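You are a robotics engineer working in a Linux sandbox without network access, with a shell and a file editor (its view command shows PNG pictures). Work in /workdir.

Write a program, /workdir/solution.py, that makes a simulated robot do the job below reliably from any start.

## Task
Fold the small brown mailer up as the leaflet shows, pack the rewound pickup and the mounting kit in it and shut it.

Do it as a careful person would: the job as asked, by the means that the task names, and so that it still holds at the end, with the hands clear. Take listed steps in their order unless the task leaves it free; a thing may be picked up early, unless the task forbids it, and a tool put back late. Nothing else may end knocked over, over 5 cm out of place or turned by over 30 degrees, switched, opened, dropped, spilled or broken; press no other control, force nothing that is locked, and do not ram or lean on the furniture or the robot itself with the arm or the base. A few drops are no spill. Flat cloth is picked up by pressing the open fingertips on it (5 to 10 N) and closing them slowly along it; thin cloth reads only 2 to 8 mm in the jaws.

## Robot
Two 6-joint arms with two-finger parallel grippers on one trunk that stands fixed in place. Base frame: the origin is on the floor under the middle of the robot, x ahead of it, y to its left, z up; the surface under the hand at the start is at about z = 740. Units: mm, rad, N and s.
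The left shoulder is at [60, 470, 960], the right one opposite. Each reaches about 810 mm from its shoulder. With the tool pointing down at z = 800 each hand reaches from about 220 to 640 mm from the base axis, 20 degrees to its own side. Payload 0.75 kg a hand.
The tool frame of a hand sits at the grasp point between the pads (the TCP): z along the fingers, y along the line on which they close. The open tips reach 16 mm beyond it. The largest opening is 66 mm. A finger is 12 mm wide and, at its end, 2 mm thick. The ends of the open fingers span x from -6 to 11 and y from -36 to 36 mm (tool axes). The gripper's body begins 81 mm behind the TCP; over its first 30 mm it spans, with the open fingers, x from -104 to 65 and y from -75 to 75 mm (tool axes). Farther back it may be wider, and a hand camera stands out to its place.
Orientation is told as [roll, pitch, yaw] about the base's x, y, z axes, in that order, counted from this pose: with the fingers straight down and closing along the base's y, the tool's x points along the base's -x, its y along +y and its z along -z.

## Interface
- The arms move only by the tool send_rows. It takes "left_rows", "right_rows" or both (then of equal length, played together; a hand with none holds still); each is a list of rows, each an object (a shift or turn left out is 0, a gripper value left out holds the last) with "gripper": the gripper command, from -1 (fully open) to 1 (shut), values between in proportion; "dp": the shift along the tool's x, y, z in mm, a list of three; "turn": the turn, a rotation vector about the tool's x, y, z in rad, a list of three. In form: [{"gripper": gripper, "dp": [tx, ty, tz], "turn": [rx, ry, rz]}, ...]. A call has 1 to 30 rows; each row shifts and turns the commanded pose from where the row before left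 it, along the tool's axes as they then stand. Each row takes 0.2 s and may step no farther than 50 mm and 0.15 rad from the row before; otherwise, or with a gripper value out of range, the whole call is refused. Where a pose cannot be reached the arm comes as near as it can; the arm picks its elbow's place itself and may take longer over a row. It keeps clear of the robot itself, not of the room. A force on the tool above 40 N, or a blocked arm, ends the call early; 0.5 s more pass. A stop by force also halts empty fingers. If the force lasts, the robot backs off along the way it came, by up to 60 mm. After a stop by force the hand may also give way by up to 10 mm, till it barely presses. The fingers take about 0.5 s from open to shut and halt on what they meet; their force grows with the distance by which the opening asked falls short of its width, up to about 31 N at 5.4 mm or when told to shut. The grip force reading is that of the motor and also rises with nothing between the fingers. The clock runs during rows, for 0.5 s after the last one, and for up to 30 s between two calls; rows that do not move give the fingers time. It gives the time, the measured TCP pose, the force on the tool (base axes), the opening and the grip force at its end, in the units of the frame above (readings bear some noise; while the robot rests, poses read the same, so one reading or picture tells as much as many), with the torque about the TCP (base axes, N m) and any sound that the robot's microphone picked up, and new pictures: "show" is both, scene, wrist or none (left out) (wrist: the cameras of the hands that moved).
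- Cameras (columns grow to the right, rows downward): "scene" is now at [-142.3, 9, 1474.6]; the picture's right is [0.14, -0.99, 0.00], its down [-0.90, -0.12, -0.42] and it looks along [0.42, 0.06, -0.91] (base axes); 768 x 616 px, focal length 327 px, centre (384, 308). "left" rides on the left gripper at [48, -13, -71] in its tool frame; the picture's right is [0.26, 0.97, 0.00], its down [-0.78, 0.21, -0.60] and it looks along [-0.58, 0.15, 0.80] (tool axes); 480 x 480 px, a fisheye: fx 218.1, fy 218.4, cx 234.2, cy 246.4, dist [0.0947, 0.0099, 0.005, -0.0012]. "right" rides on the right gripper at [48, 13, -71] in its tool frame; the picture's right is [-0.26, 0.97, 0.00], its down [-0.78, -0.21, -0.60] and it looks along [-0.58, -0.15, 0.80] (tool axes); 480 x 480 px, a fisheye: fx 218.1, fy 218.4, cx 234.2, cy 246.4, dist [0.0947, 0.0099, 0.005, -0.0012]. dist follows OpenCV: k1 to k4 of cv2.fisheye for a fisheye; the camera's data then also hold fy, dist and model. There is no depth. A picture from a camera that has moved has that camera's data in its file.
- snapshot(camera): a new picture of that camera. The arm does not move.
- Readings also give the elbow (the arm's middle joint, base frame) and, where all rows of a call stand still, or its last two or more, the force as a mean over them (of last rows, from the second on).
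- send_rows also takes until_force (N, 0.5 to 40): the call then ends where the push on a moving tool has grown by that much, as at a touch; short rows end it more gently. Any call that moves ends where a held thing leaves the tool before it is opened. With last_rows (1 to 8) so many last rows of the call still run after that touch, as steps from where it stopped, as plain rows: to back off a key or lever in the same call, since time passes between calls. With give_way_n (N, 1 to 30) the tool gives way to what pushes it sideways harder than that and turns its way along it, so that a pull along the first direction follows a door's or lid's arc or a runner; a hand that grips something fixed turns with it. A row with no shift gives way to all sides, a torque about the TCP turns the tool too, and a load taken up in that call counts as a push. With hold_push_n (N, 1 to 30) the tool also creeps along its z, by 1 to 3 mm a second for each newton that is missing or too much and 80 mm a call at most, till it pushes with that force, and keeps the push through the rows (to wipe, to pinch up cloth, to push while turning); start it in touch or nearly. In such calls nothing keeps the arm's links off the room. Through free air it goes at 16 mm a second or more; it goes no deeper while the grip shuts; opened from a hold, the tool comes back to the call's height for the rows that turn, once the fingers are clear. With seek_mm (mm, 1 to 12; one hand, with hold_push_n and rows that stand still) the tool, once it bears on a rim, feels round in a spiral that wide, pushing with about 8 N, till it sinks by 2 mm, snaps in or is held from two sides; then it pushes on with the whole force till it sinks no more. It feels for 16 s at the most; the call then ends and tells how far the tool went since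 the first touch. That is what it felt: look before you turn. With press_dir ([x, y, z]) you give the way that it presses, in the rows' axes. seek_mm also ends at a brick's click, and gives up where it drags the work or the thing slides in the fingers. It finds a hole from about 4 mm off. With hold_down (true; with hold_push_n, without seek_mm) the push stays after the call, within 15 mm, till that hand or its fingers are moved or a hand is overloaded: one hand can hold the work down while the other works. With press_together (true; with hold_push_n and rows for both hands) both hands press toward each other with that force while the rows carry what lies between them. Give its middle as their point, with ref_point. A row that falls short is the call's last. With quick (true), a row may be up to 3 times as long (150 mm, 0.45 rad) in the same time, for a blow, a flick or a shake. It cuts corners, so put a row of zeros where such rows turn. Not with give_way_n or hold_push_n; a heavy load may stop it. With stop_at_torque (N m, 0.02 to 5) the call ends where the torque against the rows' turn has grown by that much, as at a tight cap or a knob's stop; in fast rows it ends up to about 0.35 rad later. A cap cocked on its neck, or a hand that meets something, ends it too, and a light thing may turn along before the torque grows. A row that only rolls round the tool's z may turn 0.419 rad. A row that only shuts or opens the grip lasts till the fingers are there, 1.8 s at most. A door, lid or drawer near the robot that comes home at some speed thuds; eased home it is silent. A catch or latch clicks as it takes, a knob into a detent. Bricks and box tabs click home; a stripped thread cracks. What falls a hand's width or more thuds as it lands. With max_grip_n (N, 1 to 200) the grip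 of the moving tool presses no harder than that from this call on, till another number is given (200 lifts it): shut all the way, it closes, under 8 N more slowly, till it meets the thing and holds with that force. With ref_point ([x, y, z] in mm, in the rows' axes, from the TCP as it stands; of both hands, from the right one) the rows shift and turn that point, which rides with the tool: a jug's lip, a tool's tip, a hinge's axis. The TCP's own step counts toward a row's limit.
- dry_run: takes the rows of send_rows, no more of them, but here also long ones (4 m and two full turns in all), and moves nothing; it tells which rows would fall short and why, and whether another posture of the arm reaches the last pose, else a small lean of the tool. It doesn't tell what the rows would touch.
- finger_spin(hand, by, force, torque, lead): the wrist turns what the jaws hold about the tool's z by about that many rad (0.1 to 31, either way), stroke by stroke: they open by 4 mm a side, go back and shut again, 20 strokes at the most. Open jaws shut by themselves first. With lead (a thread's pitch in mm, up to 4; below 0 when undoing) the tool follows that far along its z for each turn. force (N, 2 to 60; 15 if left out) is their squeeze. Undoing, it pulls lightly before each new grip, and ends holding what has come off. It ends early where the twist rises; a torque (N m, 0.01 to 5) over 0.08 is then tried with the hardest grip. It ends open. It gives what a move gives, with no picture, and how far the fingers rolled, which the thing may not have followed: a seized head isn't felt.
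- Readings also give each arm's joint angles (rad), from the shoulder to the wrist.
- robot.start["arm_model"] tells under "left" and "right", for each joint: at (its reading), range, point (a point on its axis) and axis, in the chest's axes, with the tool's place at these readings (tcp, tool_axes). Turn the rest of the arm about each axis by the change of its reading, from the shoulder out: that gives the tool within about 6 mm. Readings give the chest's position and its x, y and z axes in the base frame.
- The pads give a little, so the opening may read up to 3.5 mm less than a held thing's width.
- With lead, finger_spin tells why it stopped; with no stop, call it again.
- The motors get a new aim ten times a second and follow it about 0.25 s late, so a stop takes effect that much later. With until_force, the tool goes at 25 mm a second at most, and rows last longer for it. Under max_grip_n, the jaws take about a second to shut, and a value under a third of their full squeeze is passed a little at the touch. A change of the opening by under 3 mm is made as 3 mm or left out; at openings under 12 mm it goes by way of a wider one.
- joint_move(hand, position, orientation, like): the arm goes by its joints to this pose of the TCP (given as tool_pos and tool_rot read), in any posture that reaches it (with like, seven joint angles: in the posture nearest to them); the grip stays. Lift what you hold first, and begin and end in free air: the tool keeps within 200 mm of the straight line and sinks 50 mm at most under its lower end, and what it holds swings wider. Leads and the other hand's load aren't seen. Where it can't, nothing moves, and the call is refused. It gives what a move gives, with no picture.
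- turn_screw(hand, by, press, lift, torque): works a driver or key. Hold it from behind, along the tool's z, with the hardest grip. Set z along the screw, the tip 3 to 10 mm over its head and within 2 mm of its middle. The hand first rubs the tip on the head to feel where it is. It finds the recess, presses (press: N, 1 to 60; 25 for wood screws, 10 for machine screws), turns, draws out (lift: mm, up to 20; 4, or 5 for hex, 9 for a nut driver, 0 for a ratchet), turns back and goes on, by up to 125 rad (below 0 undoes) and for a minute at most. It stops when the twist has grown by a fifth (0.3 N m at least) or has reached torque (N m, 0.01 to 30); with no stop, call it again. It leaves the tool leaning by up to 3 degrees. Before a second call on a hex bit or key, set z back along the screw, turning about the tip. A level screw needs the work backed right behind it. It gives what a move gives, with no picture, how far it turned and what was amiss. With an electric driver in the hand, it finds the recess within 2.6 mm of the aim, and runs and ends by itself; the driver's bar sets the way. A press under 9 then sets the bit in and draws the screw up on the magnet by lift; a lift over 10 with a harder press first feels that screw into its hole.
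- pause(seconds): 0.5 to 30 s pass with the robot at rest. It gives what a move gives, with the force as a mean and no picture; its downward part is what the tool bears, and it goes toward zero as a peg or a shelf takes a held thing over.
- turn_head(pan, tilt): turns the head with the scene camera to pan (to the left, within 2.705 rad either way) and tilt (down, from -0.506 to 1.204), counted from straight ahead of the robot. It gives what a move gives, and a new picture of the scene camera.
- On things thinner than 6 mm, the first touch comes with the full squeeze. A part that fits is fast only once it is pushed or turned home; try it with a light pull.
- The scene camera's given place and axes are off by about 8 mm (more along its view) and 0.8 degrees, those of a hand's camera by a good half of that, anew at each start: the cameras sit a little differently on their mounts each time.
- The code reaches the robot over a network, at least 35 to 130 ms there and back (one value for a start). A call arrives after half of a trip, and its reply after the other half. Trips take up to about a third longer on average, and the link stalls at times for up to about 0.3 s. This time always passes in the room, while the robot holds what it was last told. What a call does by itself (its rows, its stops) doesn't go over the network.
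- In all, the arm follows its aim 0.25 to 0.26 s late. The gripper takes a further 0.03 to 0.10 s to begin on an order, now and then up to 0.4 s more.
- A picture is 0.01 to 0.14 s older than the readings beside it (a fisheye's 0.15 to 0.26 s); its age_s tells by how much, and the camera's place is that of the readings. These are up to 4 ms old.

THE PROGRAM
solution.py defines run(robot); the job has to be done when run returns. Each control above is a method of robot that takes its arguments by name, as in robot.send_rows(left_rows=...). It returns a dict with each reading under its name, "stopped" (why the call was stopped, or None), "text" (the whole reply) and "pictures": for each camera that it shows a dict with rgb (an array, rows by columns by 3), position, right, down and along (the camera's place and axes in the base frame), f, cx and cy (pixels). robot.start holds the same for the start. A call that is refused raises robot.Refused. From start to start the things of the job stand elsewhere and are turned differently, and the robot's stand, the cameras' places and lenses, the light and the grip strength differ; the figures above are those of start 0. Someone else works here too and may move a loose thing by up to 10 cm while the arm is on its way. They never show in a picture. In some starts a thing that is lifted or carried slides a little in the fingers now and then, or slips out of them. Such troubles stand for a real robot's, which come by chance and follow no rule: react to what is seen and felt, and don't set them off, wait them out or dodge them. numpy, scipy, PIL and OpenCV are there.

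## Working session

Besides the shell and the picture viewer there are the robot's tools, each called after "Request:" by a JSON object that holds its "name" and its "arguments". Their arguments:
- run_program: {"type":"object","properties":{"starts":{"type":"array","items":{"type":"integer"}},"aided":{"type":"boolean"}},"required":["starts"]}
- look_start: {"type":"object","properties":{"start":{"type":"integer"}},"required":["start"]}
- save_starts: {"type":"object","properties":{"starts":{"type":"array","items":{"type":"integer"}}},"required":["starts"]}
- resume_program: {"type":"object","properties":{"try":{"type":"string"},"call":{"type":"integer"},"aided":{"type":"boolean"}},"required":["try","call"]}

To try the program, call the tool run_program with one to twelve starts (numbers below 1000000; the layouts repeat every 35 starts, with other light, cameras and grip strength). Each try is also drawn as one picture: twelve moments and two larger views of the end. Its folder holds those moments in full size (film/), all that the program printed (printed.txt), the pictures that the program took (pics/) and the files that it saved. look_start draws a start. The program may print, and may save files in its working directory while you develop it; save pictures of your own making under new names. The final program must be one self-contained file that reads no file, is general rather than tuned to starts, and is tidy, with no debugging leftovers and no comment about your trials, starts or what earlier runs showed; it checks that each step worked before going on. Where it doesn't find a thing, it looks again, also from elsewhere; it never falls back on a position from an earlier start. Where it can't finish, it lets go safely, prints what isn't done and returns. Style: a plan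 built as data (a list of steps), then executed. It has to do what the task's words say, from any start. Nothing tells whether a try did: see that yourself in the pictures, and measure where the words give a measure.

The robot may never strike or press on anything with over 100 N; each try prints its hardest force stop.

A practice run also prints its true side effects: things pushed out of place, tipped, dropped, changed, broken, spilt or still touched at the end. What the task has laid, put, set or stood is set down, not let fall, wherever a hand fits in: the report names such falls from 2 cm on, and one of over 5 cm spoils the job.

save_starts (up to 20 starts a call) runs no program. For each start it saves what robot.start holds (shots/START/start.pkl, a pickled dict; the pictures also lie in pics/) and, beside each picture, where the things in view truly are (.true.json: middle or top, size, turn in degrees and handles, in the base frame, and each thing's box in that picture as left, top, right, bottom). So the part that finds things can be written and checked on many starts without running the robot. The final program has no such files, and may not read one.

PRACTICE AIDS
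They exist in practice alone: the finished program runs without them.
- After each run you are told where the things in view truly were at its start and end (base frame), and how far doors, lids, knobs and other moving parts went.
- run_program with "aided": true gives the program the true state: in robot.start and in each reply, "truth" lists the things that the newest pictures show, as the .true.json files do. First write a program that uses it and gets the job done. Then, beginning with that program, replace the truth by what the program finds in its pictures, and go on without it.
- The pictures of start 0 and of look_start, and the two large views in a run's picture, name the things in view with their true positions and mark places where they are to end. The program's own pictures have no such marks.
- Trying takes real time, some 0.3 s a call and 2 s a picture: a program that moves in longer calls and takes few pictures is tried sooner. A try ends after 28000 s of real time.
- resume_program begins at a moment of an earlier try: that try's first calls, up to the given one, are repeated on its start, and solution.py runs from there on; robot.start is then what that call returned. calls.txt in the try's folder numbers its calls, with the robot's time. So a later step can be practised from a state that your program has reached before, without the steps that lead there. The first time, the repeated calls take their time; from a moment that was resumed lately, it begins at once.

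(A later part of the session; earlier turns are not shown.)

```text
truly, at the start (base frame, mm): small brown mailer middle [280.0, 57.0, 741.0], turned -51.0 degrees; rewound pickup middle [325.0, -245.0, 756.0], turned -127.0 degrees; small brown mailer inside top [283.0, 59.0, 743.0], turned -51.0 degrees; mounting kit middle [390.0, -295.0, 756.0], turned -127.0 degrees; small brown mailer back wall middle [343.0, 107.0, 741.0], turned to -0.0 degrees (shut 90.0, open 0.0); small brown mailer front wall middle [217.0, 6.0, 741.0], turned to 0.0 degrees (shut 90.0, open 0.0); small brown mailer left outer wall middle [209.0, 145.0, 741.0], turned to -0.0 degrees (shut 90.0, open 0.0); order board middle [360.0, -272.0, 744.0], turned -127.0 degrees; small brown mailer right outer wall middle [350.0, -32.0, 741.0], turned to -0.0 degrees (shut 90.0, open 0.0); small brown mailer left back ear middle [278.0, 186.0, 741.0], turned to 0.0 degrees (shut 90.0, open 0.0); small brown mailer right back ear middle [406.0, 26.0, 741.0], turned to 0.0 degrees (shut 90.0, open 0.0); small brown mailer left front ear middle [154.0, 87.0, 741.0], turned to -0.0 degrees (shut 90.0, open 0.0); small brown mailer right front ear middle [281.0, -73.0, 741.0], turned to -0.0 degrees (shut 90.0, open 0.0); small brown mailer left wall top middle [189.0, 171.0, 741.0], turned to -0.0 degrees (shut 90.0, open 0.0); small brown mailer right wall top middle [371.0, -57.0, 741.0], turned to -0.0 degrees (shut 90.0, open 0.0); small brown mailer lid middle [405.0, 157.0, 741.0], turned to -0.0 degrees (shut 90.0, open 0.0)
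truly, at the end (base frame, mm): order board middle [362.0, -274.0, 744.0], turned -128.0 degrees; red band t-shirt middle [627.0, -473.0, 777.0], its own corners (two of the hem, then the upper outer ends) [[686.0, -447.0, 741.0], [636.0, -494.0, 741.0], [522.0, -461.0, 745.0], [601.0, -432.0, 741.0]], the middle of its top edge [615.0, -459.0, 816.0], 16% lying open; blue shorts middle [664.0, 647.0, 771.0], its own corners (two of the hem, then the upper outer ends) [[631.0, 594.0, 741.0], [731.0, 555.0, 741.0], [733.0, 731.0, 741.0], [602.0, 674.0, 742.0]], the middle of its top edge [579.0, 732.0, 741.0], 20% lying open; small brown mailer left wall top middle [361.0, 97.0, 801.0], turned to 88.8 degrees (shut 90.0, open 0.0); small brown mailer left outer wall middle [361.0, 100.0, 771.0], turned to 89.5 degrees (shut 90.0, open 0.0); small brown mailer left inner wall middle [361.0, 93.0, 772.0], turned to 90.5 degrees (shut 90.0, open 0.0); small brown mailer left lid wing middle [362.0, 88.0, 777.0], turned to 92.4 degrees (shut 90.0, open 0.0); small brown mailer right wall top middle [354.0, -63.0, 801.0], turned to 81.1 degrees (shut 90.0, open 0.0)
truly, parts that move: small brown mailer back wall turns from 90 (shut) to 0 (open) degrees: -0 at the start, -0 to 146 on the way, 91.2 at the end; small brown mailer front wall turns from 90 (shut) to 0 (open) degrees: 0 at the start, 0 to 146.3 on the way, 89.3 at the end; small brown mailer left outer wall turns from 90 (shut) to 0 (open) degrees: -0 at the start, -0 to 91.4 on the way, 89.5 at the end; small brown mailer right outer wall turns from 90 (shut) to 0 (open) degrees: -0 at the start, -2.4 to 90.5 on the way, 89.6 at the end; small brown mailer left back ear turns from 90 (shut) to 0 (open) degrees: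 0 at the start, -37.7 to 149.1 on the way, 89.4 at the end; small brown mailer right back ear turns from 90 (shut) to 0 (open) degrees: 0 at the start, -26.4 to 144.3 on the way, 89.5 at the end; small brown mailer left front ear turns from 90 (shut) to 0 (open) degrees: -0 at the start, -39.2 to 141.7 on the way, 89.4 at the end; small brown mailer right front ear turns from 90 (shut) to 0 (open) degrees: -0 at the start, -24.9 to 149.1 on the way, 89.4 at the end
The mailer is folded, packed and shut.

start 81: the program ran to its end; ended at 1209 s after 675 calls; force stops 0; side effects: none; picture: runs/069_start81/film.png
truly, at the start (base frame, mm): small brown mailer middle [327.0, 196.0, 741.0], turned -122.0 degrees; rewound pickup middle [330.0, -51.0, 756.0], turned 160.0 degrees; small brown mailer inside top [331.0, 193.0, 743.0], turned -122.0 degrees; mounting kit middle [302.0, -128.0, 756.0], turned 160.0 degrees; order board middle [315.0, -92.0, 744.0], turned 160.0 degrees; small brown mailer right inner wall middle [232.0, 45.0, 741.0], turned to -0.0 degrees (shut 90.0, open 0.0); small brown mailer left inner wall middle [422.0, 346.0, 741.0], turned to -0.0 degrees (shut 90.0, open 0.0); small brown mailer right wall top middle [249.0, 72.0, 741.0], turned to -0.0 degrees (shut 90.0, open 0.0); small brown mailer right back ear middle [340.0, 66.0, 741.0], turned to 0.0 degrees (shut 90.0, open 0.0); small brown mailer left wall top middle [405.0, 319.0, 741.0], turned to -0.0 degrees (shut 90.0, open 0.0); small brown mailer right outer wall middle [267.0, 100.0, 741.0], turned to -0.0 degrees (shut 90.0, open 0.0); small brown mailer right lid wing middle [413.0, 31.0, 741.0], turned to 0.0 degrees (shut 90.0, open 0.0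); small brown mailer left outer wall middle [388.0, 291.0, 741.0], turned to -0.0 degrees (shut 90.0, open 0.0); small brown mailer left back ear middle [449.0, 240.0, 741.0], turned to 0.0 degrees (shut 90.0, open 0.0); small brown mailer left front ear middle [315.0, 325.0, 741.0], turned to -0.0 degrees (shut 90.0, open 0.0); small brown mailer right front ear middle [205.0, 152.0, 741.0], turned to -0.0 degrees (shut 90.0, open 0.0)
truly, at the end (base frame, mm): small brown mailer inside top [368.0, 124.0, 743.0], turned -92.0 degrees; small brown mailer left wall top middle [367.0, 205.0, 801.0], turned to 82.2 degrees (shut 90.0, open 0.0); small brown mailer left outer wall middle [367.0, 208.0, 771.0], turned to 89.6 degrees (shut 90.0, open 0.0); small brown mailer left inner wall middle [367.0, 201.0, 773.0], turned to 97.1 degrees (shut 90.0, open 0.0); small brown mailer lid middle [365.0, 124.0, 798.0], turned to 91.5 degrees (shut 90.0, open 0.0); small brown mailer front wall middle [312.0, 126.0, 771.0], turned to 89.3 degrees (shut 90.0, open 0.0); red band t-shirt middle [677.0, -323.0, 777.0], its own corners (two of the hem, then the upper outer ends) [[736.0, -297.0, 741.0], [686.0, -344.0, 741.0], [572.0, -311.0, 745.0], [651.0, -282.0, 741.0]], the middle of its top edge [665.0, -309.0, 816.0], 16% lying open; order board middle [317.0, -92.0, 744.0], turned 161.0 degrees
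truly, parts that move: small brown mailer right inner wall turns from 90 (shut) to 0 (open) degrees: -0 at the start, -0 to 102.3 on the way, 96.6 at the end; small brown mailer left inner wall turns from 90 (shut) to 0 (open) degrees: -0 at the start, -0 to 109 on the way, 97.1 at the end; small brown mailer right wall top turns from 90 (shut) to 0 (open) degrees: -0 at the start, -0.2 to 98.1 on the way, 82.6 at the end; small brown mailer right back ear turns from 90 (shut) to 0 (open) degrees: 0 at the start, -26.4 to 147.2 on the way, 89.5 at the end; small brown mailer left wall top turns from 90 (shut) to 0 (open) degrees: -0 at the start, -0.1 to 97.8 on the way, 82.2 at the end; small brown mailer right outer wall turns from 90 (shut) to 0 (open) degrees: -0 at the start, -4.3 to 90.5 on the way, 89.6 at the end; small brown mailer right lid wing turns from 90 (shut) to 0 (open) degrees: 0 at the start, 0 to 151.5 on the way, 89.9 at the end; small brown mailer left outer wall turns from 90 (shut) to 0 (open) degrees: -0 at the start, -0.1 to 90.7 on the way, 89.6 at the end
The mailer is folded, packed and shut.

start 82: the program ran to its end; ended at 197 s after 96 calls; force stops 0; side effects: parcel goods was pushed out of place; picture: runs/069_start82/film.png
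truly, at the start (base frame, mm): small brown mailer middle [280.0, 304.0, 741.0], turned -90.0 degrees; rewound pickup middle [360.0, 23.0, 756.0], turned -174.0 degrees; small brown mailer inside top [284.0, 304.0, 743.0], turned -90.0 degrees; mounting kit middle [369.0, -58.0, 756.0], turned -174.0 degrees; small brown mailer right inner wall middle [280.0, 127.0, 741.0], turned to -0.0 degrees (shut 90.0, open 0.0); order board middle [365.0, -20.0, 744.0], turned -174.0 degrees; small brown mailer right wall top middle [280.0, 159.0, 741.0], turned to -0.0 degrees (shut 90.0, open 0.0); small brown mailer right outer wall middle [280.0, 191.0, 741.0], turned to -0.0 degrees (shut 90.0, open 0.0); small brown mailer right back ear middle [359.0, 202.0, 741.0], turned to 0.0 degrees (shut 90.0, open 0.0); small brown mailer right front ear middle [200.0, 202.0, 741.0], turned to -0.0 degrees (shut 90.0, open 0.0); small brown mailer left outer wall middle [281.0, 417.0, 741.0], turned to -0.0 degrees (shut 90.0, open 0.0); small brown mailer left back ear middle [360.0, 406.0, 741.0], turned to 0.0 degrees (shut 90.0, open 0.0); small brown mailer left wall top middle [281.0, 450.0, 741.0], turned to -0.0 degrees (shut 90.0, open 0.0); small brown mailer right lid wing middle [441.0, 210.0, 741.0], turned to 0.0 degrees (shut 90.0, open 0.0); small brown mailer back wall middle [362.0, 304.0, 741.0], turned to -0.0 degrees (shut 90.0, open 0.0); small brown mailer left front ear middle [201.0, 407.0, 741.0], turned to -0.0 degrees (shut 90.0, open 0.0)
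truly, at the end (base frame, mm): small brown mailer middle [280.0, 304.0, 741.0], turned -90.0 degrees; rewound pickup middle [392.0, -87.0, 756.0], turned 177.0 degrees; small brown mailer inside top [284.0, 304.0, 743.0], turned -90.0 degrees; mounting kit middle [385.0, -176.0, 756.0], turned 174.0 degrees; small brown mailer left inner wall middle [281.0, 482.0, 741.0], turned to -0.0 degrees (shut 90.0, open 0.0); small brown mailer left wall top middle [281.0, 450.0, 741.0], turned to -0.0 degrees (shut 90.0, open 0.0); small brown mailer left back ear middle [360.0, 406.0, 741.0], turned to 0.0 degrees (shut 90.0, open 0.0); small brown mailer left outer wall middle [281.0, 417.0, 741.0], turned to -0.0 degrees (shut 90.0, open 0.0); small brown mailer left lid wing middle [442.0, 397.0, 741.0], turned to 0.0 degrees (shut 90.0, open 0.0); small brown mailer left front ear middle [201.0, 407.0, 741.0], turned to -0.0 degrees (shut 90.0, open 0.0); small brown mailer back wall middle [362.0, 304.0, 741.0], turned to -0.0 degrees (shut 90.0, open 0.0); small brown mailer lid middle [441.0, 304.0, 741.0], turned to -0.0 degrees (shut 90.0, open 0.0); small brown mailer front wall middle [200.0, 305.0, 741.0], turned to 0.0 degrees (shut 90.0, open 0.0); small brown mailer tuck flap middle [516.0, 303.0, 741.0], turned to -0.0 degrees (shut 90.0, open 0.0); red band t-shirt middle [627.0, -273.0, 777.0], its own corners (two of the hem, then the upper outer ends) [[686.0, -247.0, 741.0], [636.0, -294.0, 741.0], [522.0, -261.0, 745.0], [601.0, -232.0, 741.0]], the middle of its top edge [615.0, -259.0, 816.0], 16% lying open; small brown mailer right back ear middle [359.0, 202.0, 741.0], turned to 0.0 degrees (shut 90.0, open 0.0)
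truly, parts that move: small brown mailer right inner wall turns from 90 (shut) to 0 (open) degrees: -0 at the start, -0 to -0 on the way, -0 at the end; small brown mailer right wall top turns from 90 (shut) to 0 (open) degrees: -0 at the start, -0 to -0 on the way, -0 at the end; small brown mailer right outer wall turns from 90 (shut) to 0 (open) degrees: -0 at the start, -0 to -0 on the way, -0 at the end; small brown mailer right back ear turns from 90 (shut) to 0 (open) degrees: 0 at the start, 0 to 0 on the way, 0 at the end; small brown mailer right front ear turns from 90 (shut) to 0 (open) degrees: -0 at the start, -0 to -0 on the way, -0 at the end; small brown mailer left outer wall turns from 90 (shut) to 0 (open) degrees: -0 at the start, -0 to -0 on the way, -0 at the end; small brown mailer left back ear turns from 90 (shut) to 0 (open) degrees: 0 at the start, 0 to 0 on the way, 0 at the end; small brown mailer left wall top turns from 90 (shut) to 0 (open) degrees: -0 at the start, -0 to -0 on the way, -0 at the end
Gave up: the board wasn't found. Not done: slide the board aside; bring the blank between the hands; measure the right arm over the blank; measure the left arm over the blank; bend up the back wall's ear; raise the back wall; push the blank ahead; bend up the front wall's ear; raise the front wall; fold in the left front ear; fold in the left back ear; square the back wall; square the front wall; bend up the left side; roll and lock the left side; fold in the right front ear; fold in the right back ear; bend up the right side; roll and lock the right side; fold in the right wing; pack the pickup; pack the mounting kit; fold in the left wing; bend the tuck flap; shut the lid; make room for the board; slide the board back; take the hands away.

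start 83: the program ran to its end; ended at 1163 s after 648 calls; force stops 0; side effects: none; picture: runs/069_start83/film.png
truly, at the start (base frame, mm): small brown mailer middle [371.0, 176.0, 741.0], turned -57.0 degrees; rewound pickup middle [391.0, -192.0, 756.0], turned 10.0 degrees; small brown mailer inside top [374.0, 179.0, 743.0], turned -57.0 degrees; mounting kit middle [377.0, -111.0, 756.0], turned 10.0 degrees; order board middle [383.0, -149.0, 744.0], turned 10.0 degrees; small brown mailer right front ear middle [361.0, 47.0, 741.0], turned to -0.0 degrees (shut 90.0, open 0.0); small brown mailer right inner wall middle [469.0, 28.0, 741.0], turned to -0.0 degrees (shut 90.0, open 0.0); small brown mailer right wall top middle [451.0, 55.0, 741.0], turned to -0.0 degrees (shut 90.0, open 0.0); small brown mailer right outer wall middle [433.0, 82.0, 741.0], turned to -0.0 degrees (shut 90.0, open 0.0); small brown mailer front wall middle [303.0, 132.0, 741.0], turned to 0.0 degrees (shut 90.0, open 0.0); small brown mailer left front ear middle [248.0, 218.0, 741.0], turned to -0.0 degrees (shut 90.0, open 0.0); small brown mailer left outer wall middle [309.0, 271.0, 741.0], turned to -0.0 degrees (shut 90.0, open 0.0); small brown mailer left wall top middle [291.0, 298.0, 741.0], turned to -0.0 degrees (shut 90.0, open 0.0); small brown mailer back wall middle [439.0, 221.0, 741.0], turned to -0.0 degrees (shut 90.0, open 0.0); small brown mailer left back ear middle [381.0, 306.0, 741.0], turned to 0.0 degrees (shut 90.0, open 0.0); small brown mailer left inner wall middle [273.0, 325.0, 741.0], turned to -0.0 degrees (shut 90.0, open 0.0)
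truly, at the end (base frame, mm): small brown mailer inside top [375.0, 68.0, 743.0], turned -92.0 degrees; small brown mailer left wall top middle [375.0, 148.0, 801.0], turned to 81.1 degrees (shut 90.0, open 0.0); small brown mailer left outer wall middle [375.0, 152.0, 771.0], turned to 89.6 degrees (shut 90.0, open 0.0); small brown mailer left inner wall middle [375.0, 144.0, 773.0], turned to 98.1 degrees (shut 90.0, open 0.0); order board middle [391.0, -147.0, 744.0], turned 7.0 degrees; small brown mailer lid middle [372.0, 68.0, 798.0], turned to 91.5 degrees (shut 90.0, open 0.0); small brown mailer front wall middle [319.0, 70.0, 771.0], turned to 89.3 degrees (shut 90.0, open 0.0)
truly, parts that move: small brown mailer right front ear turns from 90 (shut) to 0 (open) degrees: -0 at the start, -30.2 to 138.2 on the way, 89.4 at the end; small brown mailer right inner wall turns from 90 (shut) to 0 (open) degrees: -0 at the start, -0 to 109.8 on the way, 96.3 at the end; small brown mailer right wall top turns from 90 (shut) to 0 (open) degrees: -0 at the start, -0.6 to 98.2 on the way, 82.9 at the end; small brown mailer right outer wall turns from 90 (shut) to 0 (open) degrees: -0 at the start, -6 to 90.5 on the way, 89.6 at the end; small brown mailer front wall turns from 90 (shut) to 0 (open) degrees: 0 at the start, 0 to 147 on the way, 89.3 at the end; small brown mailer left front ear turns from 90 (shut) to 0 (open) degrees: -0 at the start, -39 to 141.3 on the way, 89.4 at the end; small brown mailer left outer wall turns from 90 (shut) to 0 (open) degrees: -0 at the start, -0 to 90.6 on the way, 89.6 at the end; small brown mailer left wall top turns from 90 (shut) to 0 (open) degrees: -0 at the start, -0 to 93.1 on the way, 81.1 at the end
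The mailer is folded, packed and shut.

start 84: the program ran to its end; ended at 1123 s after 628 calls; force stops 0; side effects: none; picture: runs/069_start84/film.png
truly, at the start (base frame, mm): small brown mailer middle [342.0, 125.0, 741.0], turned -77.0 degrees; rewound pickup middle [375.0, -221.0, 756.0], turned 44.0 degrees; small brown mailer inside top [346.0, 126.0, 743.0], turned -77.0 degrees; mounting kit middle [318.0, -162.0, 756.0], turned 44.0 degrees; small brown mailer front wall middle [263.0, 107.0, 741.0], turned to 0.0 degrees (shut 90.0, open 0.0); small brown mailer back wall middle [421.0, 144.0, 741.0], turned to -0.0 degrees (shut 90.0, open 0.0); small brown mailer left outer wall middle [316.0, 235.0, 741.0], turned to -0.0 degrees (shut 90.0, open 0.0); small brown mailer right outer wall middle [368.0, 15.0, 741.0], turned to -0.0 degrees (shut 90.0, open 0.0); small brown mailer left front ear middle [241.0, 207.0, 741.0], turned to -0.0 degrees (shut 90.0, open 0.0); small brown mailer right front ear middle [288.0, 7.0, 741.0], turned to -0.0 degrees (shut 90.0, open 0.0); small brown mailer left back ear middle [396.0, 243.0, 741.0], turned to 0.0 degrees (shut 90.0, open 0.0); small brown mailer right back ear middle [443.0, 44.0, 741.0], turned to 0.0 degrees (shut 90.0, open 0.0); order board middle [345.0, -189.0, 744.0], turned 44.0 degrees; small brown mailer left wall top middle [309.0, 267.0, 741.0], turned to -0.0 degrees (shut 90.0, open 0.0); small brown mailer right wall top middle [375.0, -17.0, 741.0], turned to -0.0 degrees (shut 90.0, open 0.0); small brown mailer lid middle [498.0, 162.0, 741.0], turned to -0.0 degrees (shut 90.0, open 0.0)
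truly, at the end (base frame, mm): red band t-shirt middle [627.0, -373.0, 777.0], its own corners (two of the hem, then the upper outer ends) [[686.0, -347.0, 741.0], [636.0, -394.0, 741.0], [522.0, -361.0, 745.0], [601.0, -332.0, 741.0]], the middle of its top edge [615.0, -359.0, 816.0], 16% lying open; order board middle [348.0, -188.0, 744.0], turned 45.0 degrees; small brown mailer left wall top middle [365.0, 97.0, 801.0], turned to 82.5 degrees (shut 90.0, open 0.0); small brown mailer left outer wall middle [365.0, 101.0, 771.0], turned to 89.6 degrees (shut 90.0, open 0.0); small brown mailer left inner wall middle [365.0, 94.0, 773.0], turned to 96.7 degrees (shut 90.0, open 0.0); small brown mailer right wall top middle [363.0, -63.0, 801.0], turned to 85.0 degrees (shut 90.0, open 0.0)
truly, parts that move: small brown mailer front wall turns from 90 (shut) to 0 (open) degrees: 0 at the start, 0 to 147 on the way, 89.3 at the end; small brown mailer back wall turns from 90 (shut) to 0 (open) degrees: -0 at the start, -0 to 146.3 on the way, 91.2 at the end; small brown mailer left outer wall turns from 90 (shut) to 0 (open) degrees: -0 at the start, -0 to 91.9 on the way, 89.6 at the end; small brown mailer right outer wall turns from 90 (shut) to 0 (open) degrees: -0 at the start, -7.9 to 90.6 on the way, 89.5 at the end; small brown mailer left front ear turns from 90 (shut) to 0 (open) degrees: -0 at the start, -38.8 to 139.6 on the way, 89.4 at the end; small brown mailer right front ear turns from 90 (shut) to 0 (open) degrees: -0 at the start, -30.1 to 141.1 on the way, 89.4 at the end; small brown mailer left back ear turns from 90 (shut) to 0 (open) degrees: 0 at the start, -38.1 to 146.6 on the way, 89.5 at the end; small brown mailer right back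 ear turns from 90 (shut) to 0 (open) degrees: 0 at the start, -27.5 to 144.8 on the way, 89.5 at the end
The mailer is folded, packed and shut.

start 85: the program ran to its end; ended at 1185 s after 643 calls; force stops 0; side effects: none; picture: runs/069_start85/film.png
truly, at the start (base frame, mm): small brown mailer middle [327.0, 102.0, 741.0], turned -64.0 degrees; rewound pickup middle [320.0, -186.0, 756.0], turned -148.0 degrees; small brown mailer inside top [331.0, 104.0, 743.0], turned -64.0 degrees; mounting kit middle [363.0, -256.0, 756.0], turned -148.0 degrees; small brown mailer back wall middle [400.0, 138.0, 741.0], turned to -0.0 degrees (shut 90.0, open 0.0); small brown mailer front wall middle [255.0, 66.0, 741.0], turned to 0.0 degrees (shut 90.0, open 0.0); small brown mailer right outer wall middle [378.0, 1.0, 741.0], turned to -0.0 degrees (shut 90.0, open 0.0); small brown mailer right back ear middle [444.0, 46.0, 741.0], turned to 0.0 degrees (shut 90.0, open 0.0); small brown mailer left outer wall middle [277.0, 203.0, 741.0], turned to -0.0 degrees (shut 90.0, open 0.0); small brown mailer right front ear middle [302.0, -25.0, 741.0], turned to -0.0 degrees (shut 90.0, open 0.0); small brown mailer left back ear middle [353.0, 229.0, 741.0], turned to 0.0 degrees (shut 90.0, open 0.0); small brown mailer right wall top middle [392.0, -29.0, 741.0], turned to -0.0 degrees (shut 90.0, open 0.0); small brown mailer lid middle [471.0, 173.0, 741.0], turned to -0.0 degrees (shut 90.0, open 0.0); small brown mailer left front ear middle [211.0, 159.0, 741.0], turned to -0.0 degrees (shut 90.0, open 0.0); small brown mailer left wall top middle [263.0, 233.0, 741.0], turned to -0.0 degrees (shut 90.0, open 0.0); small brown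 mailer right inner wall middle [406.0, -57.0, 741.0], turned to -0.0 degrees (shut 90.0, open 0.0)
truly, at the end (base frame, mm): order board middle [343.0, -222.0, 744.0], turned -148.0 degrees; red band t-shirt middle [677.0, -423.0, 777.0], its own corners (two of the hem, then the upper outer ends) [[736.0, -397.0, 741.0], [686.0, -444.0, 741.0], [572.0, -411.0, 745.0], [651.0, -382.0, 741.0]], the middle of its top edge [665.0, -409.0, 816.0], 16% lying open; small brown mailer left wall top middle [357.0, 90.0, 801.0], turned to 85.8 degrees (shut 90.0, open 0.0); small brown mailer left outer wall middle [357.0, 93.0, 771.0], turned to 89.5 degrees (shut 90.0, open 0.0); small brown mailer left inner wall middle [357.0, 86.0, 772.0], turned to 93.5 degrees (shut 90.0, open 0.0); small brown mailer right wall top middle [349.0, -70.0, 801.0], turned to 84.6 degrees (shut 90.0, open 0.0)
truly, parts that move: small brown mailer back wall turns from 90 (shut) to 0 (open) degrees: -0 at the start, -0 to 146 on the way, 91.2 at the end; small brown mailer front wall turns from 90 (shut) to 0 (open) degrees: 0 at the start, 0 to 146.7 on the way, 89.3 at the end; small brown mailer right outer wall turns from 90 (shut) to 0 (open) degrees: -0 at the start, -4.6 to 90.5 on the way, 89.5 at the end; small brown mailer right back ear turns from 90 (shut) to 0 (open) degrees: 0 at the start, -26.7 to 147.4 on the way, 89.5 at the end; small brown mailer left outer wall turns from 90 (shut) to 0 (open) degrees: -0 at the start, -0 to 91.1 on the way, 89.5 at the end; small brown mailer right front ear turns from 90 (shut) to 0 (open) degrees: -0 at the start, -29 to 142.2 on the way, 89.4 at the end; small brown mailer left back ear turns from 90 (shut) to 0 (open) degrees: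 0 at the start, -37.6 to 146 on the way, 89.5 at the end; small brown mailer right wall top turns from 90 (shut) to 0 (open) degrees: -0 at the start, -0.6 to 98 on the way, 84.6 at the end
The mailer is folded, packed and shut.

start 86: the program ran to its end; ended at 1207 s after 693 calls; force stops 0; side effects: none; picture: runs/069_start86/film.png
truly, at the start (base frame, mm): small brown mailer middle [325.0, 238.0, 741.0], turned -110.0 degrees; rewound pickup middle [313.0, -106.0, 756.0], turned -151.0 degrees; small brown mailer inside top [329.0, 237.0, 743.0], turned -110.0 degrees; mounting kit middle [353.0, -178.0, 756.0], turned -151.0 degrees; small brown mailer left outer wall middle [363.0, 344.0, 741.0], turned to -0.0 degrees (shut 90.0, open 0.0); small brown mailer left front ear middle [285.0, 361.0, 741.0], turned to -0.0 degrees (shut 90.0, open 0.0); small brown mailer left wall top middle [374.0, 375.0, 741.0], turned to -0.0 degrees (shut 90.0, open 0.0); small brown mailer front wall middle [249.0, 265.0, 741.0], turned to 0.0 degrees (shut 90.0, open 0.0); small brown mailer left back ear middle [434.0, 307.0, 741.0], turned to 0.0 degrees (shut 90.0, open 0.0); small brown mailer left inner wall middle [385.0, 405.0, 741.0], turned to -0.0 degrees (shut 90.0, open 0.0); small brown mailer back wall middle [401.0, 210.0, 741.0], turned to -0.0 degrees (shut 90.0, open 0.0); order board middle [335.0, -145.0, 744.0], turned -151.0 degrees; small brown mailer right inner wall middle [265.0, 71.0, 741.0], turned to -0.0 degrees (shut 90.0, open 0.0); small brown mailer right back ear middle [365.0, 115.0, 741.0], turned to 0.0 degrees (shut 90.0, open 0.0); small brown mailer right wall top middle [275.0, 101.0, 741.0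], turned to -0.0 degrees (shut 90.0, open 0.0); small brown mailer right lid wing middle [444.0, 96.0, 741.0], turned to 0.0 degrees (shut 90.0, open 0.0)
truly, at the end (base frame, mm): small brown mailer inside top [369.0, 70.0, 743.0], turned -92.0 degrees; small brown mailer left wall top middle [369.0, 150.0, 801.0], turned to 84.0 degrees (shut 90.0, open 0.0); small brown mailer left outer wall middle [369.0, 153.0, 771.0], turned to 89.6 degrees (shut 90.0, open 0.0); small brown mailer left inner wall middle [368.0, 146.0, 773.0], turned to 95.3 degrees (shut 90.0, open 0.0); order board middle [337.0, -145.0, 744.0], turned -150.0 degrees; red band t-shirt middle [677.0, -323.0, 777.0], its own corners (two of the hem, then the upper outer ends) [[736.0, -297.0, 741.0], [686.0, -344.0, 741.0], [572.0, -311.0, 745.0], [651.0, -282.0, 741.0]], the middle of its top edge [665.0, -309.0, 816.0], 16% lying open; small brown mailer lid middle [366.0, 70.0, 798.0], turned to 91.5 degrees (shut 90.0, open 0.0)
truly, parts that move: small brown mailer left outer wall turns from 90 (shut) to 0 (open) degrees: -0 at the start, -0 to 90.8 on the way, 89.6 at the end; small brown mailer left front ear turns from 90 (shut) to 0 (open) degrees: -0 at the start, -38.8 to 142.8 on the way, 89.4 at the end; small brown mailer left wall top turns from 90 (shut) to 0 (open) degrees: -0 at the start, -0.1 to 91.6 on the way, 84 at the end; small brown mailer front wall turns from 90 (shut) to 0 (open) degrees: 0 at the start, 0 to 146.7 on the way, 89.3 at the end; small brown mailer left back ear turns from 90 (shut) to 0 (open) degrees: 0 at the start, -36.9 to 145 on the way, 89.5 at the end; small brown mailer left inner wall turns from 90 (shut) to 0 (open) degrees: -0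 at the start, -0 to 106.8 on the way, 95.3 at the end; small brown mailer back wall turns from 90 (shut) to 0 (open) degrees: -0 at the start, -0 to 146.2 on the way, 91.1 at the end; small brown mailer right inner wall turns from 90 (shut) to 0 (open) degrees: -0 at the start, -0 to 109.1 on the way, 96.8 at the end
The mailer is folded, packed and shut.

start 87: the program ran to its end; ended at 629 s after 485 calls; force stops 0; side effects: parcel goods was pushed out of place; picture: runs/069_start87/film.png
truly, at the start (base frame, mm): small brown mailer middle [395.0, 322.0, 741.0], turned -99.0 degrees; rewound pickup middle [420.0, -123.0, 756.0], turned -11.0 degrees; small brown mailer inside top [399.0, 322.0, 743.0], turned -99.0 degrees; mounting kit middle [436.0, -43.0, 756.0], turned -11.0 degrees; small brown mailer front wall middle [316.0, 334.0, 741.0], turned to 0.0 degrees (shut 90.0, open 0.0); small brown mailer left front ear middle [332.0, 435.0, 741.0], turned to -0.0 degrees (shut 90.0, open 0.0); small brown mailer left outer wall middle [412.0, 434.0, 741.0], turned to -0.0 degrees (shut 90.0, open 0.0); small brown mailer left wall top middle [417.0, 466.0, 741.0], turned to -0.0 degrees (shut 90.0, open 0.0); small brown mailer right front ear middle [301.0, 233.0, 741.0], turned to -0.0 degrees (shut 90.0, open 0.0); small brown mailer left inner wall middle [422.0, 498.0, 741.0], turned to -0.0 degrees (shut 90.0, open 0.0); small brown mailer back wall middle [476.0, 310.0, 741.0], turned to -0.0 degrees (shut 90.0, open 0.0); small brown mailer left back ear middle [489.0, 411.0, 741.0], turned to 0.0 degrees (shut 90.0, open 0.0); small brown mailer right outer wall middle [378.0, 210.0, 741.0], turned to -0.0 degrees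 (shut 90.0, open 0.0); small brown mailer right wall top middle [374.0, 178.0, 741.0], turned to -0.0 degrees (shut 90.0, open 0.0); small brown mailer right back ear middle [459.0, 209.0, 741.0], turned to 0.0 degrees (shut 90.0, open 0.0); small brown mailer lid middle [554.0, 298.0, 741.0], turned to -0.0 degrees (shut 90.0, open 0.0)
truly, at the end (base frame, mm): small brown mailer middle [397.0, 12.0, 742.0], turned -93.0 degrees; rewound pickup middle [381.0, -383.0, 756.0], turned -23.0 degrees; small brown mailer inside top [401.0, 12.0, 743.0], turned -93.0 degrees; mounting kit middle [417.0, -308.0, 756.0], turned -26.0 degrees; small brown mailer right wall top middle [389.0, -134.0, 742.0], turned to -0.0 degrees (shut 90.0, open 0.0); small brown mailer right outer wall middle [391.0, -101.0, 742.0], turned to 0.0 degrees (shut 90.0, open 0.0); small brown mailer right inner wall middle [388.0, -165.0, 742.0], turned to -0.0 degrees (shut 90.0, open 0.0); small brown mailer right back ear middle [471.0, -94.0, 742.0], turned to 0.0 degrees (shut 90.0, open 0.0); small brown mailer right front ear middle [312.0, -86.0, 742.0], turned to 0.0 degrees (shut 90.0, open 0.0); small brown mailer left inner wall middle [406.0, 190.0, 741.0], turned to 0.0 degrees (shut 90.0, open 0.0); small brown mailer left wall top middle [405.0, 158.0, 741.0], turned to -0.0 degrees (shut 90.0, open 0.0); small brown mailer left outer wall middle [403.0, 125.0, 741.0], turned to -0.0 degrees (shut 90.0, open 0.0); small brown mailer back wall middle [478.0, 8.0, 741.0], turned to -0.0 degrees (shut 90.0, open 0.0); small brown mailer right lid wing middle [553.0, -90.0, 742.0], turned to 0.0 degrees (shut 90.0, open 0.0); small brown mailer left back ear middle [482.0, 108.0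, 752.0], turned to 27.0 degrees (shut 90.0, open 0.0); small brown mailer front wall middle [317.0, 16.0, 742.0], turned to 0.1 degrees (shut 90.0, open 0.0)
truly, parts that move: small brown mailer front wall turns from 90 (shut) to 0 (open) degrees: 0 at the start, 0 to 0.1 on the way, 0.1 at the end; small brown mailer left front ear turns from 90 (shut) to 0 (open) degrees: -0 at the start, -0 to 0.1 on the way, 0.1 at the end; small brown mailer left outer wall turns from 90 (shut) to 0 (open) degrees: -0 at the start, -0 to -0 on the way, -0 at the end; small brown mailer left wall top turns from 90 (shut) to 0 (open) degrees: -0 at the start, -0 to -0 on the way, -0 at the end; small brown mailer right front ear turns from 90 (shut) to 0 (open) degrees: -0 at the start, -0 to -0 on the way, 0 at the end; small brown mailer left inner wall turns from 90 (shut) to 0 (open) degrees: -0 at the start, -0 to -0 on the way, 0 at the end; small brown mailer back wall turns from 90 (shut) to 0 (open) degrees: -0 at the start, -0 to 0.1 on the way, -0 at the end; small brown mailer left back ear turns from 90 (shut) to 0 (open) degrees: 0 at the start, 0 to 75.9 on the way, 27 at the end
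Gave up: the ear didn't come up. Not done: bend up the back wall's ear; raise the back wall; push the blank ahead; bend up the front wall's ear; raise the front wall; fold in the left front ear; fold in the left back ear; square the back wall; square the front wall; bend up the left side; roll and lock the left side; fold in the right front ear; fold in the right back ear; bend up the right side; roll and lock the right side; fold in the right wing; pack the pickup; pack the mounting kit; fold in the left wing; bend the tuck flap; shut the lid; make room for the board; slide the board back; take the hands away.

start 88: the program ran to its end; ended at 1270 s after 704 calls; force stops 0; side effects: none; picture: runs/069_start88/film.png
truly, at the start (base frame, mm): small brown mailer middle [394.0, 104.0, 741.0], turned -119.0 degrees; rewound pickup middle [429.0, -170.0, 756.0], turned -83.0 degrees; small brown mailer inside top [398.0, 102.0, 743.0], turned -119.0 degrees; mounting kit middle [510.0, -159.0, 756.0], turned -83.0 degrees; small brown mailer front wall middle [323.0, 143.0, 741.0], turned to 0.0 degrees (shut 90.0, open 0.0); small brown mailer left front ear middle [373.0, 232.0, 741.0], turned to -0.0 degrees (shut 90.0, open 0.0); small brown mailer right front ear middle [275.0, 52.0, 741.0], turned to -0.0 degrees (shut 90.0, open 0.0); small brown mailer right inner wall middle [309.0, -52.0, 741.0], turned to -0.0 degrees (shut 90.0, open 0.0); small brown mailer left outer wall middle [448.0, 203.0, 741.0], turned to -0.0 degrees (shut 90.0, open 0.0); small brown mailer right wall top middle [324.0, -24.0, 741.0], turned to -0.0 degrees (shut 90.0, open 0.0); small brown mailer right outer wall middle [340.0, 5.0, 741.0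], turned to -0.0 degrees (shut 90.0, open 0.0); small brown mailer left wall top middle [464.0, 232.0, 741.0], turned to -0.0 degrees (shut 90.0, open 0.0); order board middle [473.0, -164.0, 744.0], turned -83.0 degrees; small brown mailer back wall middle [465.0, 65.0, 741.0], turned to -0.0 degrees (shut 90.0, open 0.0); small brown mailer right back ear middle [415.0, -24.0, 741.0], turned to 0.0 degrees (shut 90.0, open 0.0); small brown mailer left inner wall middle [479.0, 260.0, 741.0], turned to -0.0 degrees (shut 90.0, open 0.0)
truly, at the end (base frame, mm): small brown mailer left wall top middle [372.0, 135.0, 801.0], turned to 83.4 degrees (shut 90.0, open 0.0); small brown mailer left outer wall middle [372.0, 139.0, 771.0], turned to 89.6 degrees (shut 90.0, open 0.0); small brown mailer left inner wall middle [372.0, 132.0, 773.0], turned to 95.8 degrees (shut 90.0, open 0.0); order board middle [474.0, -168.0, 744.0], turned -87.0 degrees; red band t-shirt middle [727.0, -373.0, 777.0], its own corners (two of the hem, then the upper outer ends) [[786.0, -347.0, 741.0], [736.0, -394.0, 741.0], [622.0, -361.0, 745.0], [701.0, -332.0, 741.0]], the middle of its top edge [715.0, -359.0, 816.0], 16% lying open
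truly, parts that move: small brown mailer front wall turns from 90 (shut) to 0 (open) degrees: 0 at the start, 0 to 146.9 on the way, 89.3 at the end; small brown mailer left front ear turns from 90 (shut) to 0 (open) degrees: -0 at the start, -39.1 to 145.3 on the way, 89.4 at the end; small brown mailer right front ear turns from 90 (shut) to 0 (open) degrees: -0 at the start, -29.9 to 140.4 on the way, 89.4 at the end; small brown mailer right inner wall turns from 90 (shut) to 0 (open) degrees: -0 at the start, -0 to 108.9 on the way, 97.8 at the end; small brown mailer left outer wall turns from 90 (shut) to 0 (open) degrees: -0 at the start, -0 to 90.7 on the way, 89.6 at the end; small brown mailer right wall top turns from 90 (shut) to 0 (open) degrees: -0 at the start, -0.6 to 98.8 on the way, 81.4 at the end; small brown mailer right outer wall turns from 90 (shut) to 0 (open) degrees: -0 at the start, -4.6 to 91 on the way, 89.6 at the end; small brown mailer left wall top turns from 90 (shut) to 0 (open) degrees: -0 at the start, -0.1 to 97.9 on the way, 83.4 at the end
The mailer is folded, packed and shut.
```

View /workdir/runs/069_start82/film.png

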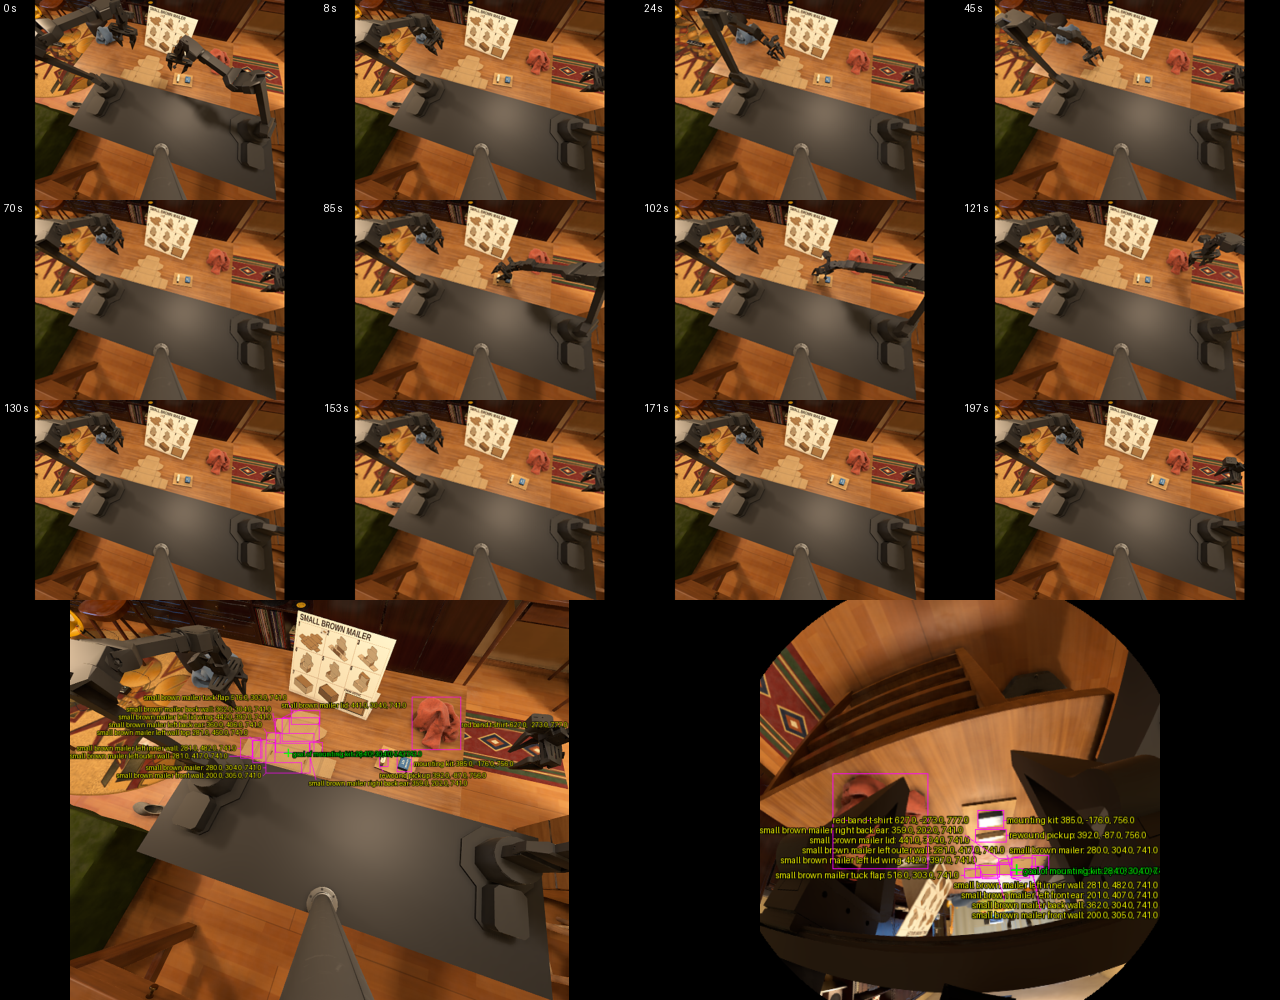

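View /workdir/runs/069_start87/film.png

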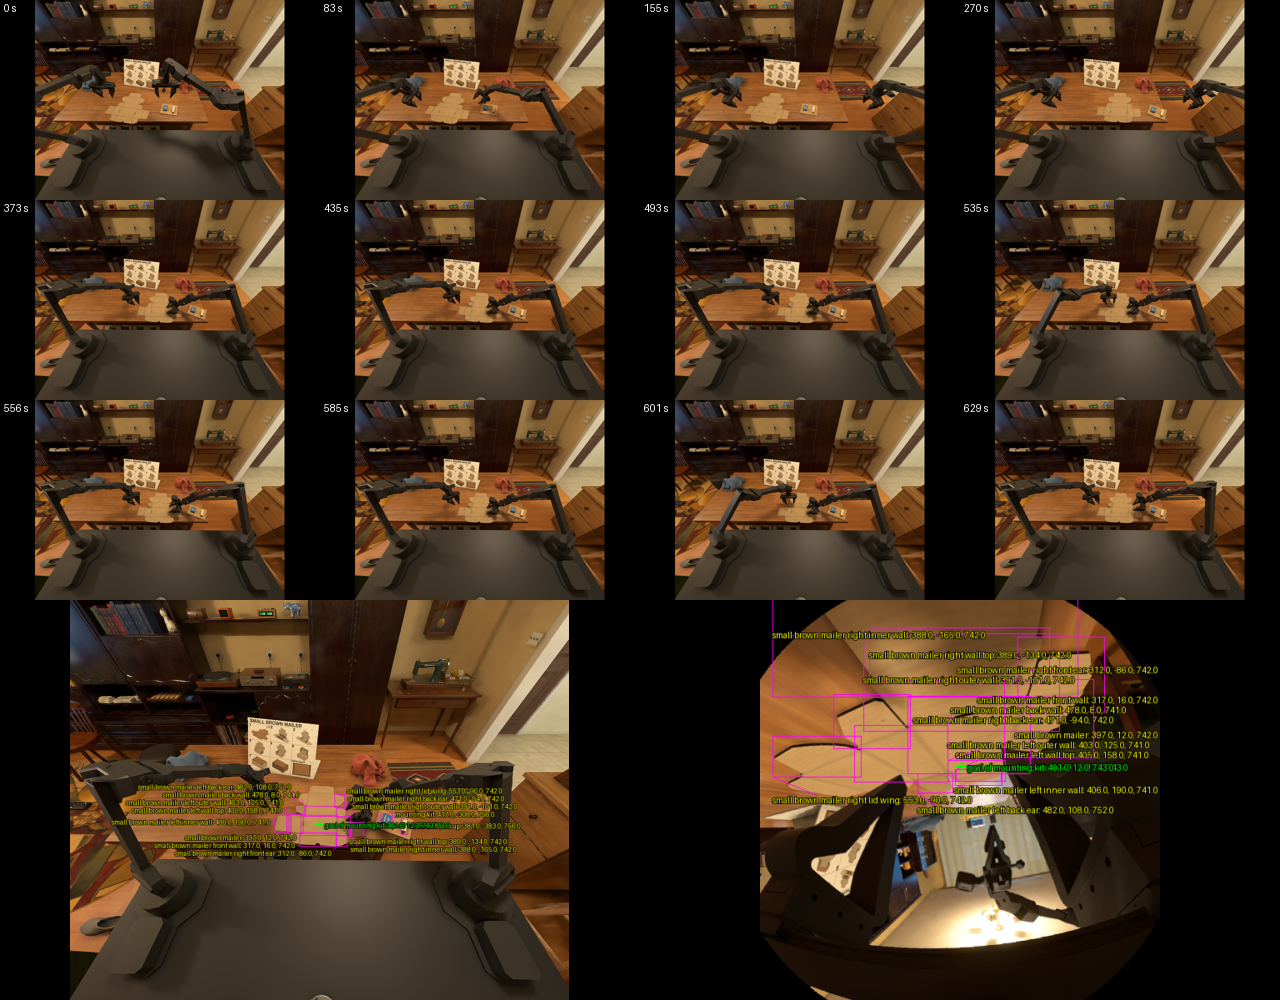

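```bash
cd /workdir; ls runs/069_start82/pics | tail -30 | tr '\n' ' '; sed -n 55,100p runs/069_start82/calls.txt | cut -c1-140; ./mk -s 9
```

```text
051_right.json 051_right.png 055_right.json 055_right.png 058_right.json 058_right.png 062_right.json 062_right.png 069_right.json 069_right.png 072_right.json 072_right.png 078_scene.json 078_scene.png 080_scene.json 080_scene.png 082_scene.json 082_scene.png 094_scene.json 094_scene.png 097_right.json 097_right.png 103_scene.json 103_scene.png 106_right.json 106_right.png 112_scene.json 112_scene.png 115_right.json 115_right.png 55 111.0 s snapshot
56 113.4 s send_rows
57 114.5 s pause
58 114.6 s snapshot
59 121.3 s send_rows
60 125.9 s send_rows
61 127.0 s pause
62 127.1 s snapshot
63 128.5 s pause
64 128.6 s snapshot
65 129.9 s pause
66 130.0 s snapshot
67 136.4 s send_rows
68 137.5 s send_rows
69 138.7 s send_rows
70 145.3 s send_rows
71 146.8 s send_rows
72 148.0 s send_rows
73 153.4 s send_rows
74 154.5 s pause
75 154.6 s snapshot
76 160.7 s send_rows
77 161.8 s pause
78 161.9 s snapshot
79 163.1 s joint_move
80 163.9 s joint_move
81 169.7 s send_rows
82 170.8 s pause
83 170.8 s snapshot
84 177.0 s send_rows
85 178.2 s pause
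86 178.2 s snapshot
87 179.4 s joint_move
88 180.2 s joint_move
89 186.0 s send_rows
90 187.2 s pause
91 187.2 s snapshot
92 193.4 s send_rows
93 194.6 s pause
94 194.6 s snapshot
95 195.9 s joint_move
96 196.6 s joint_move
```

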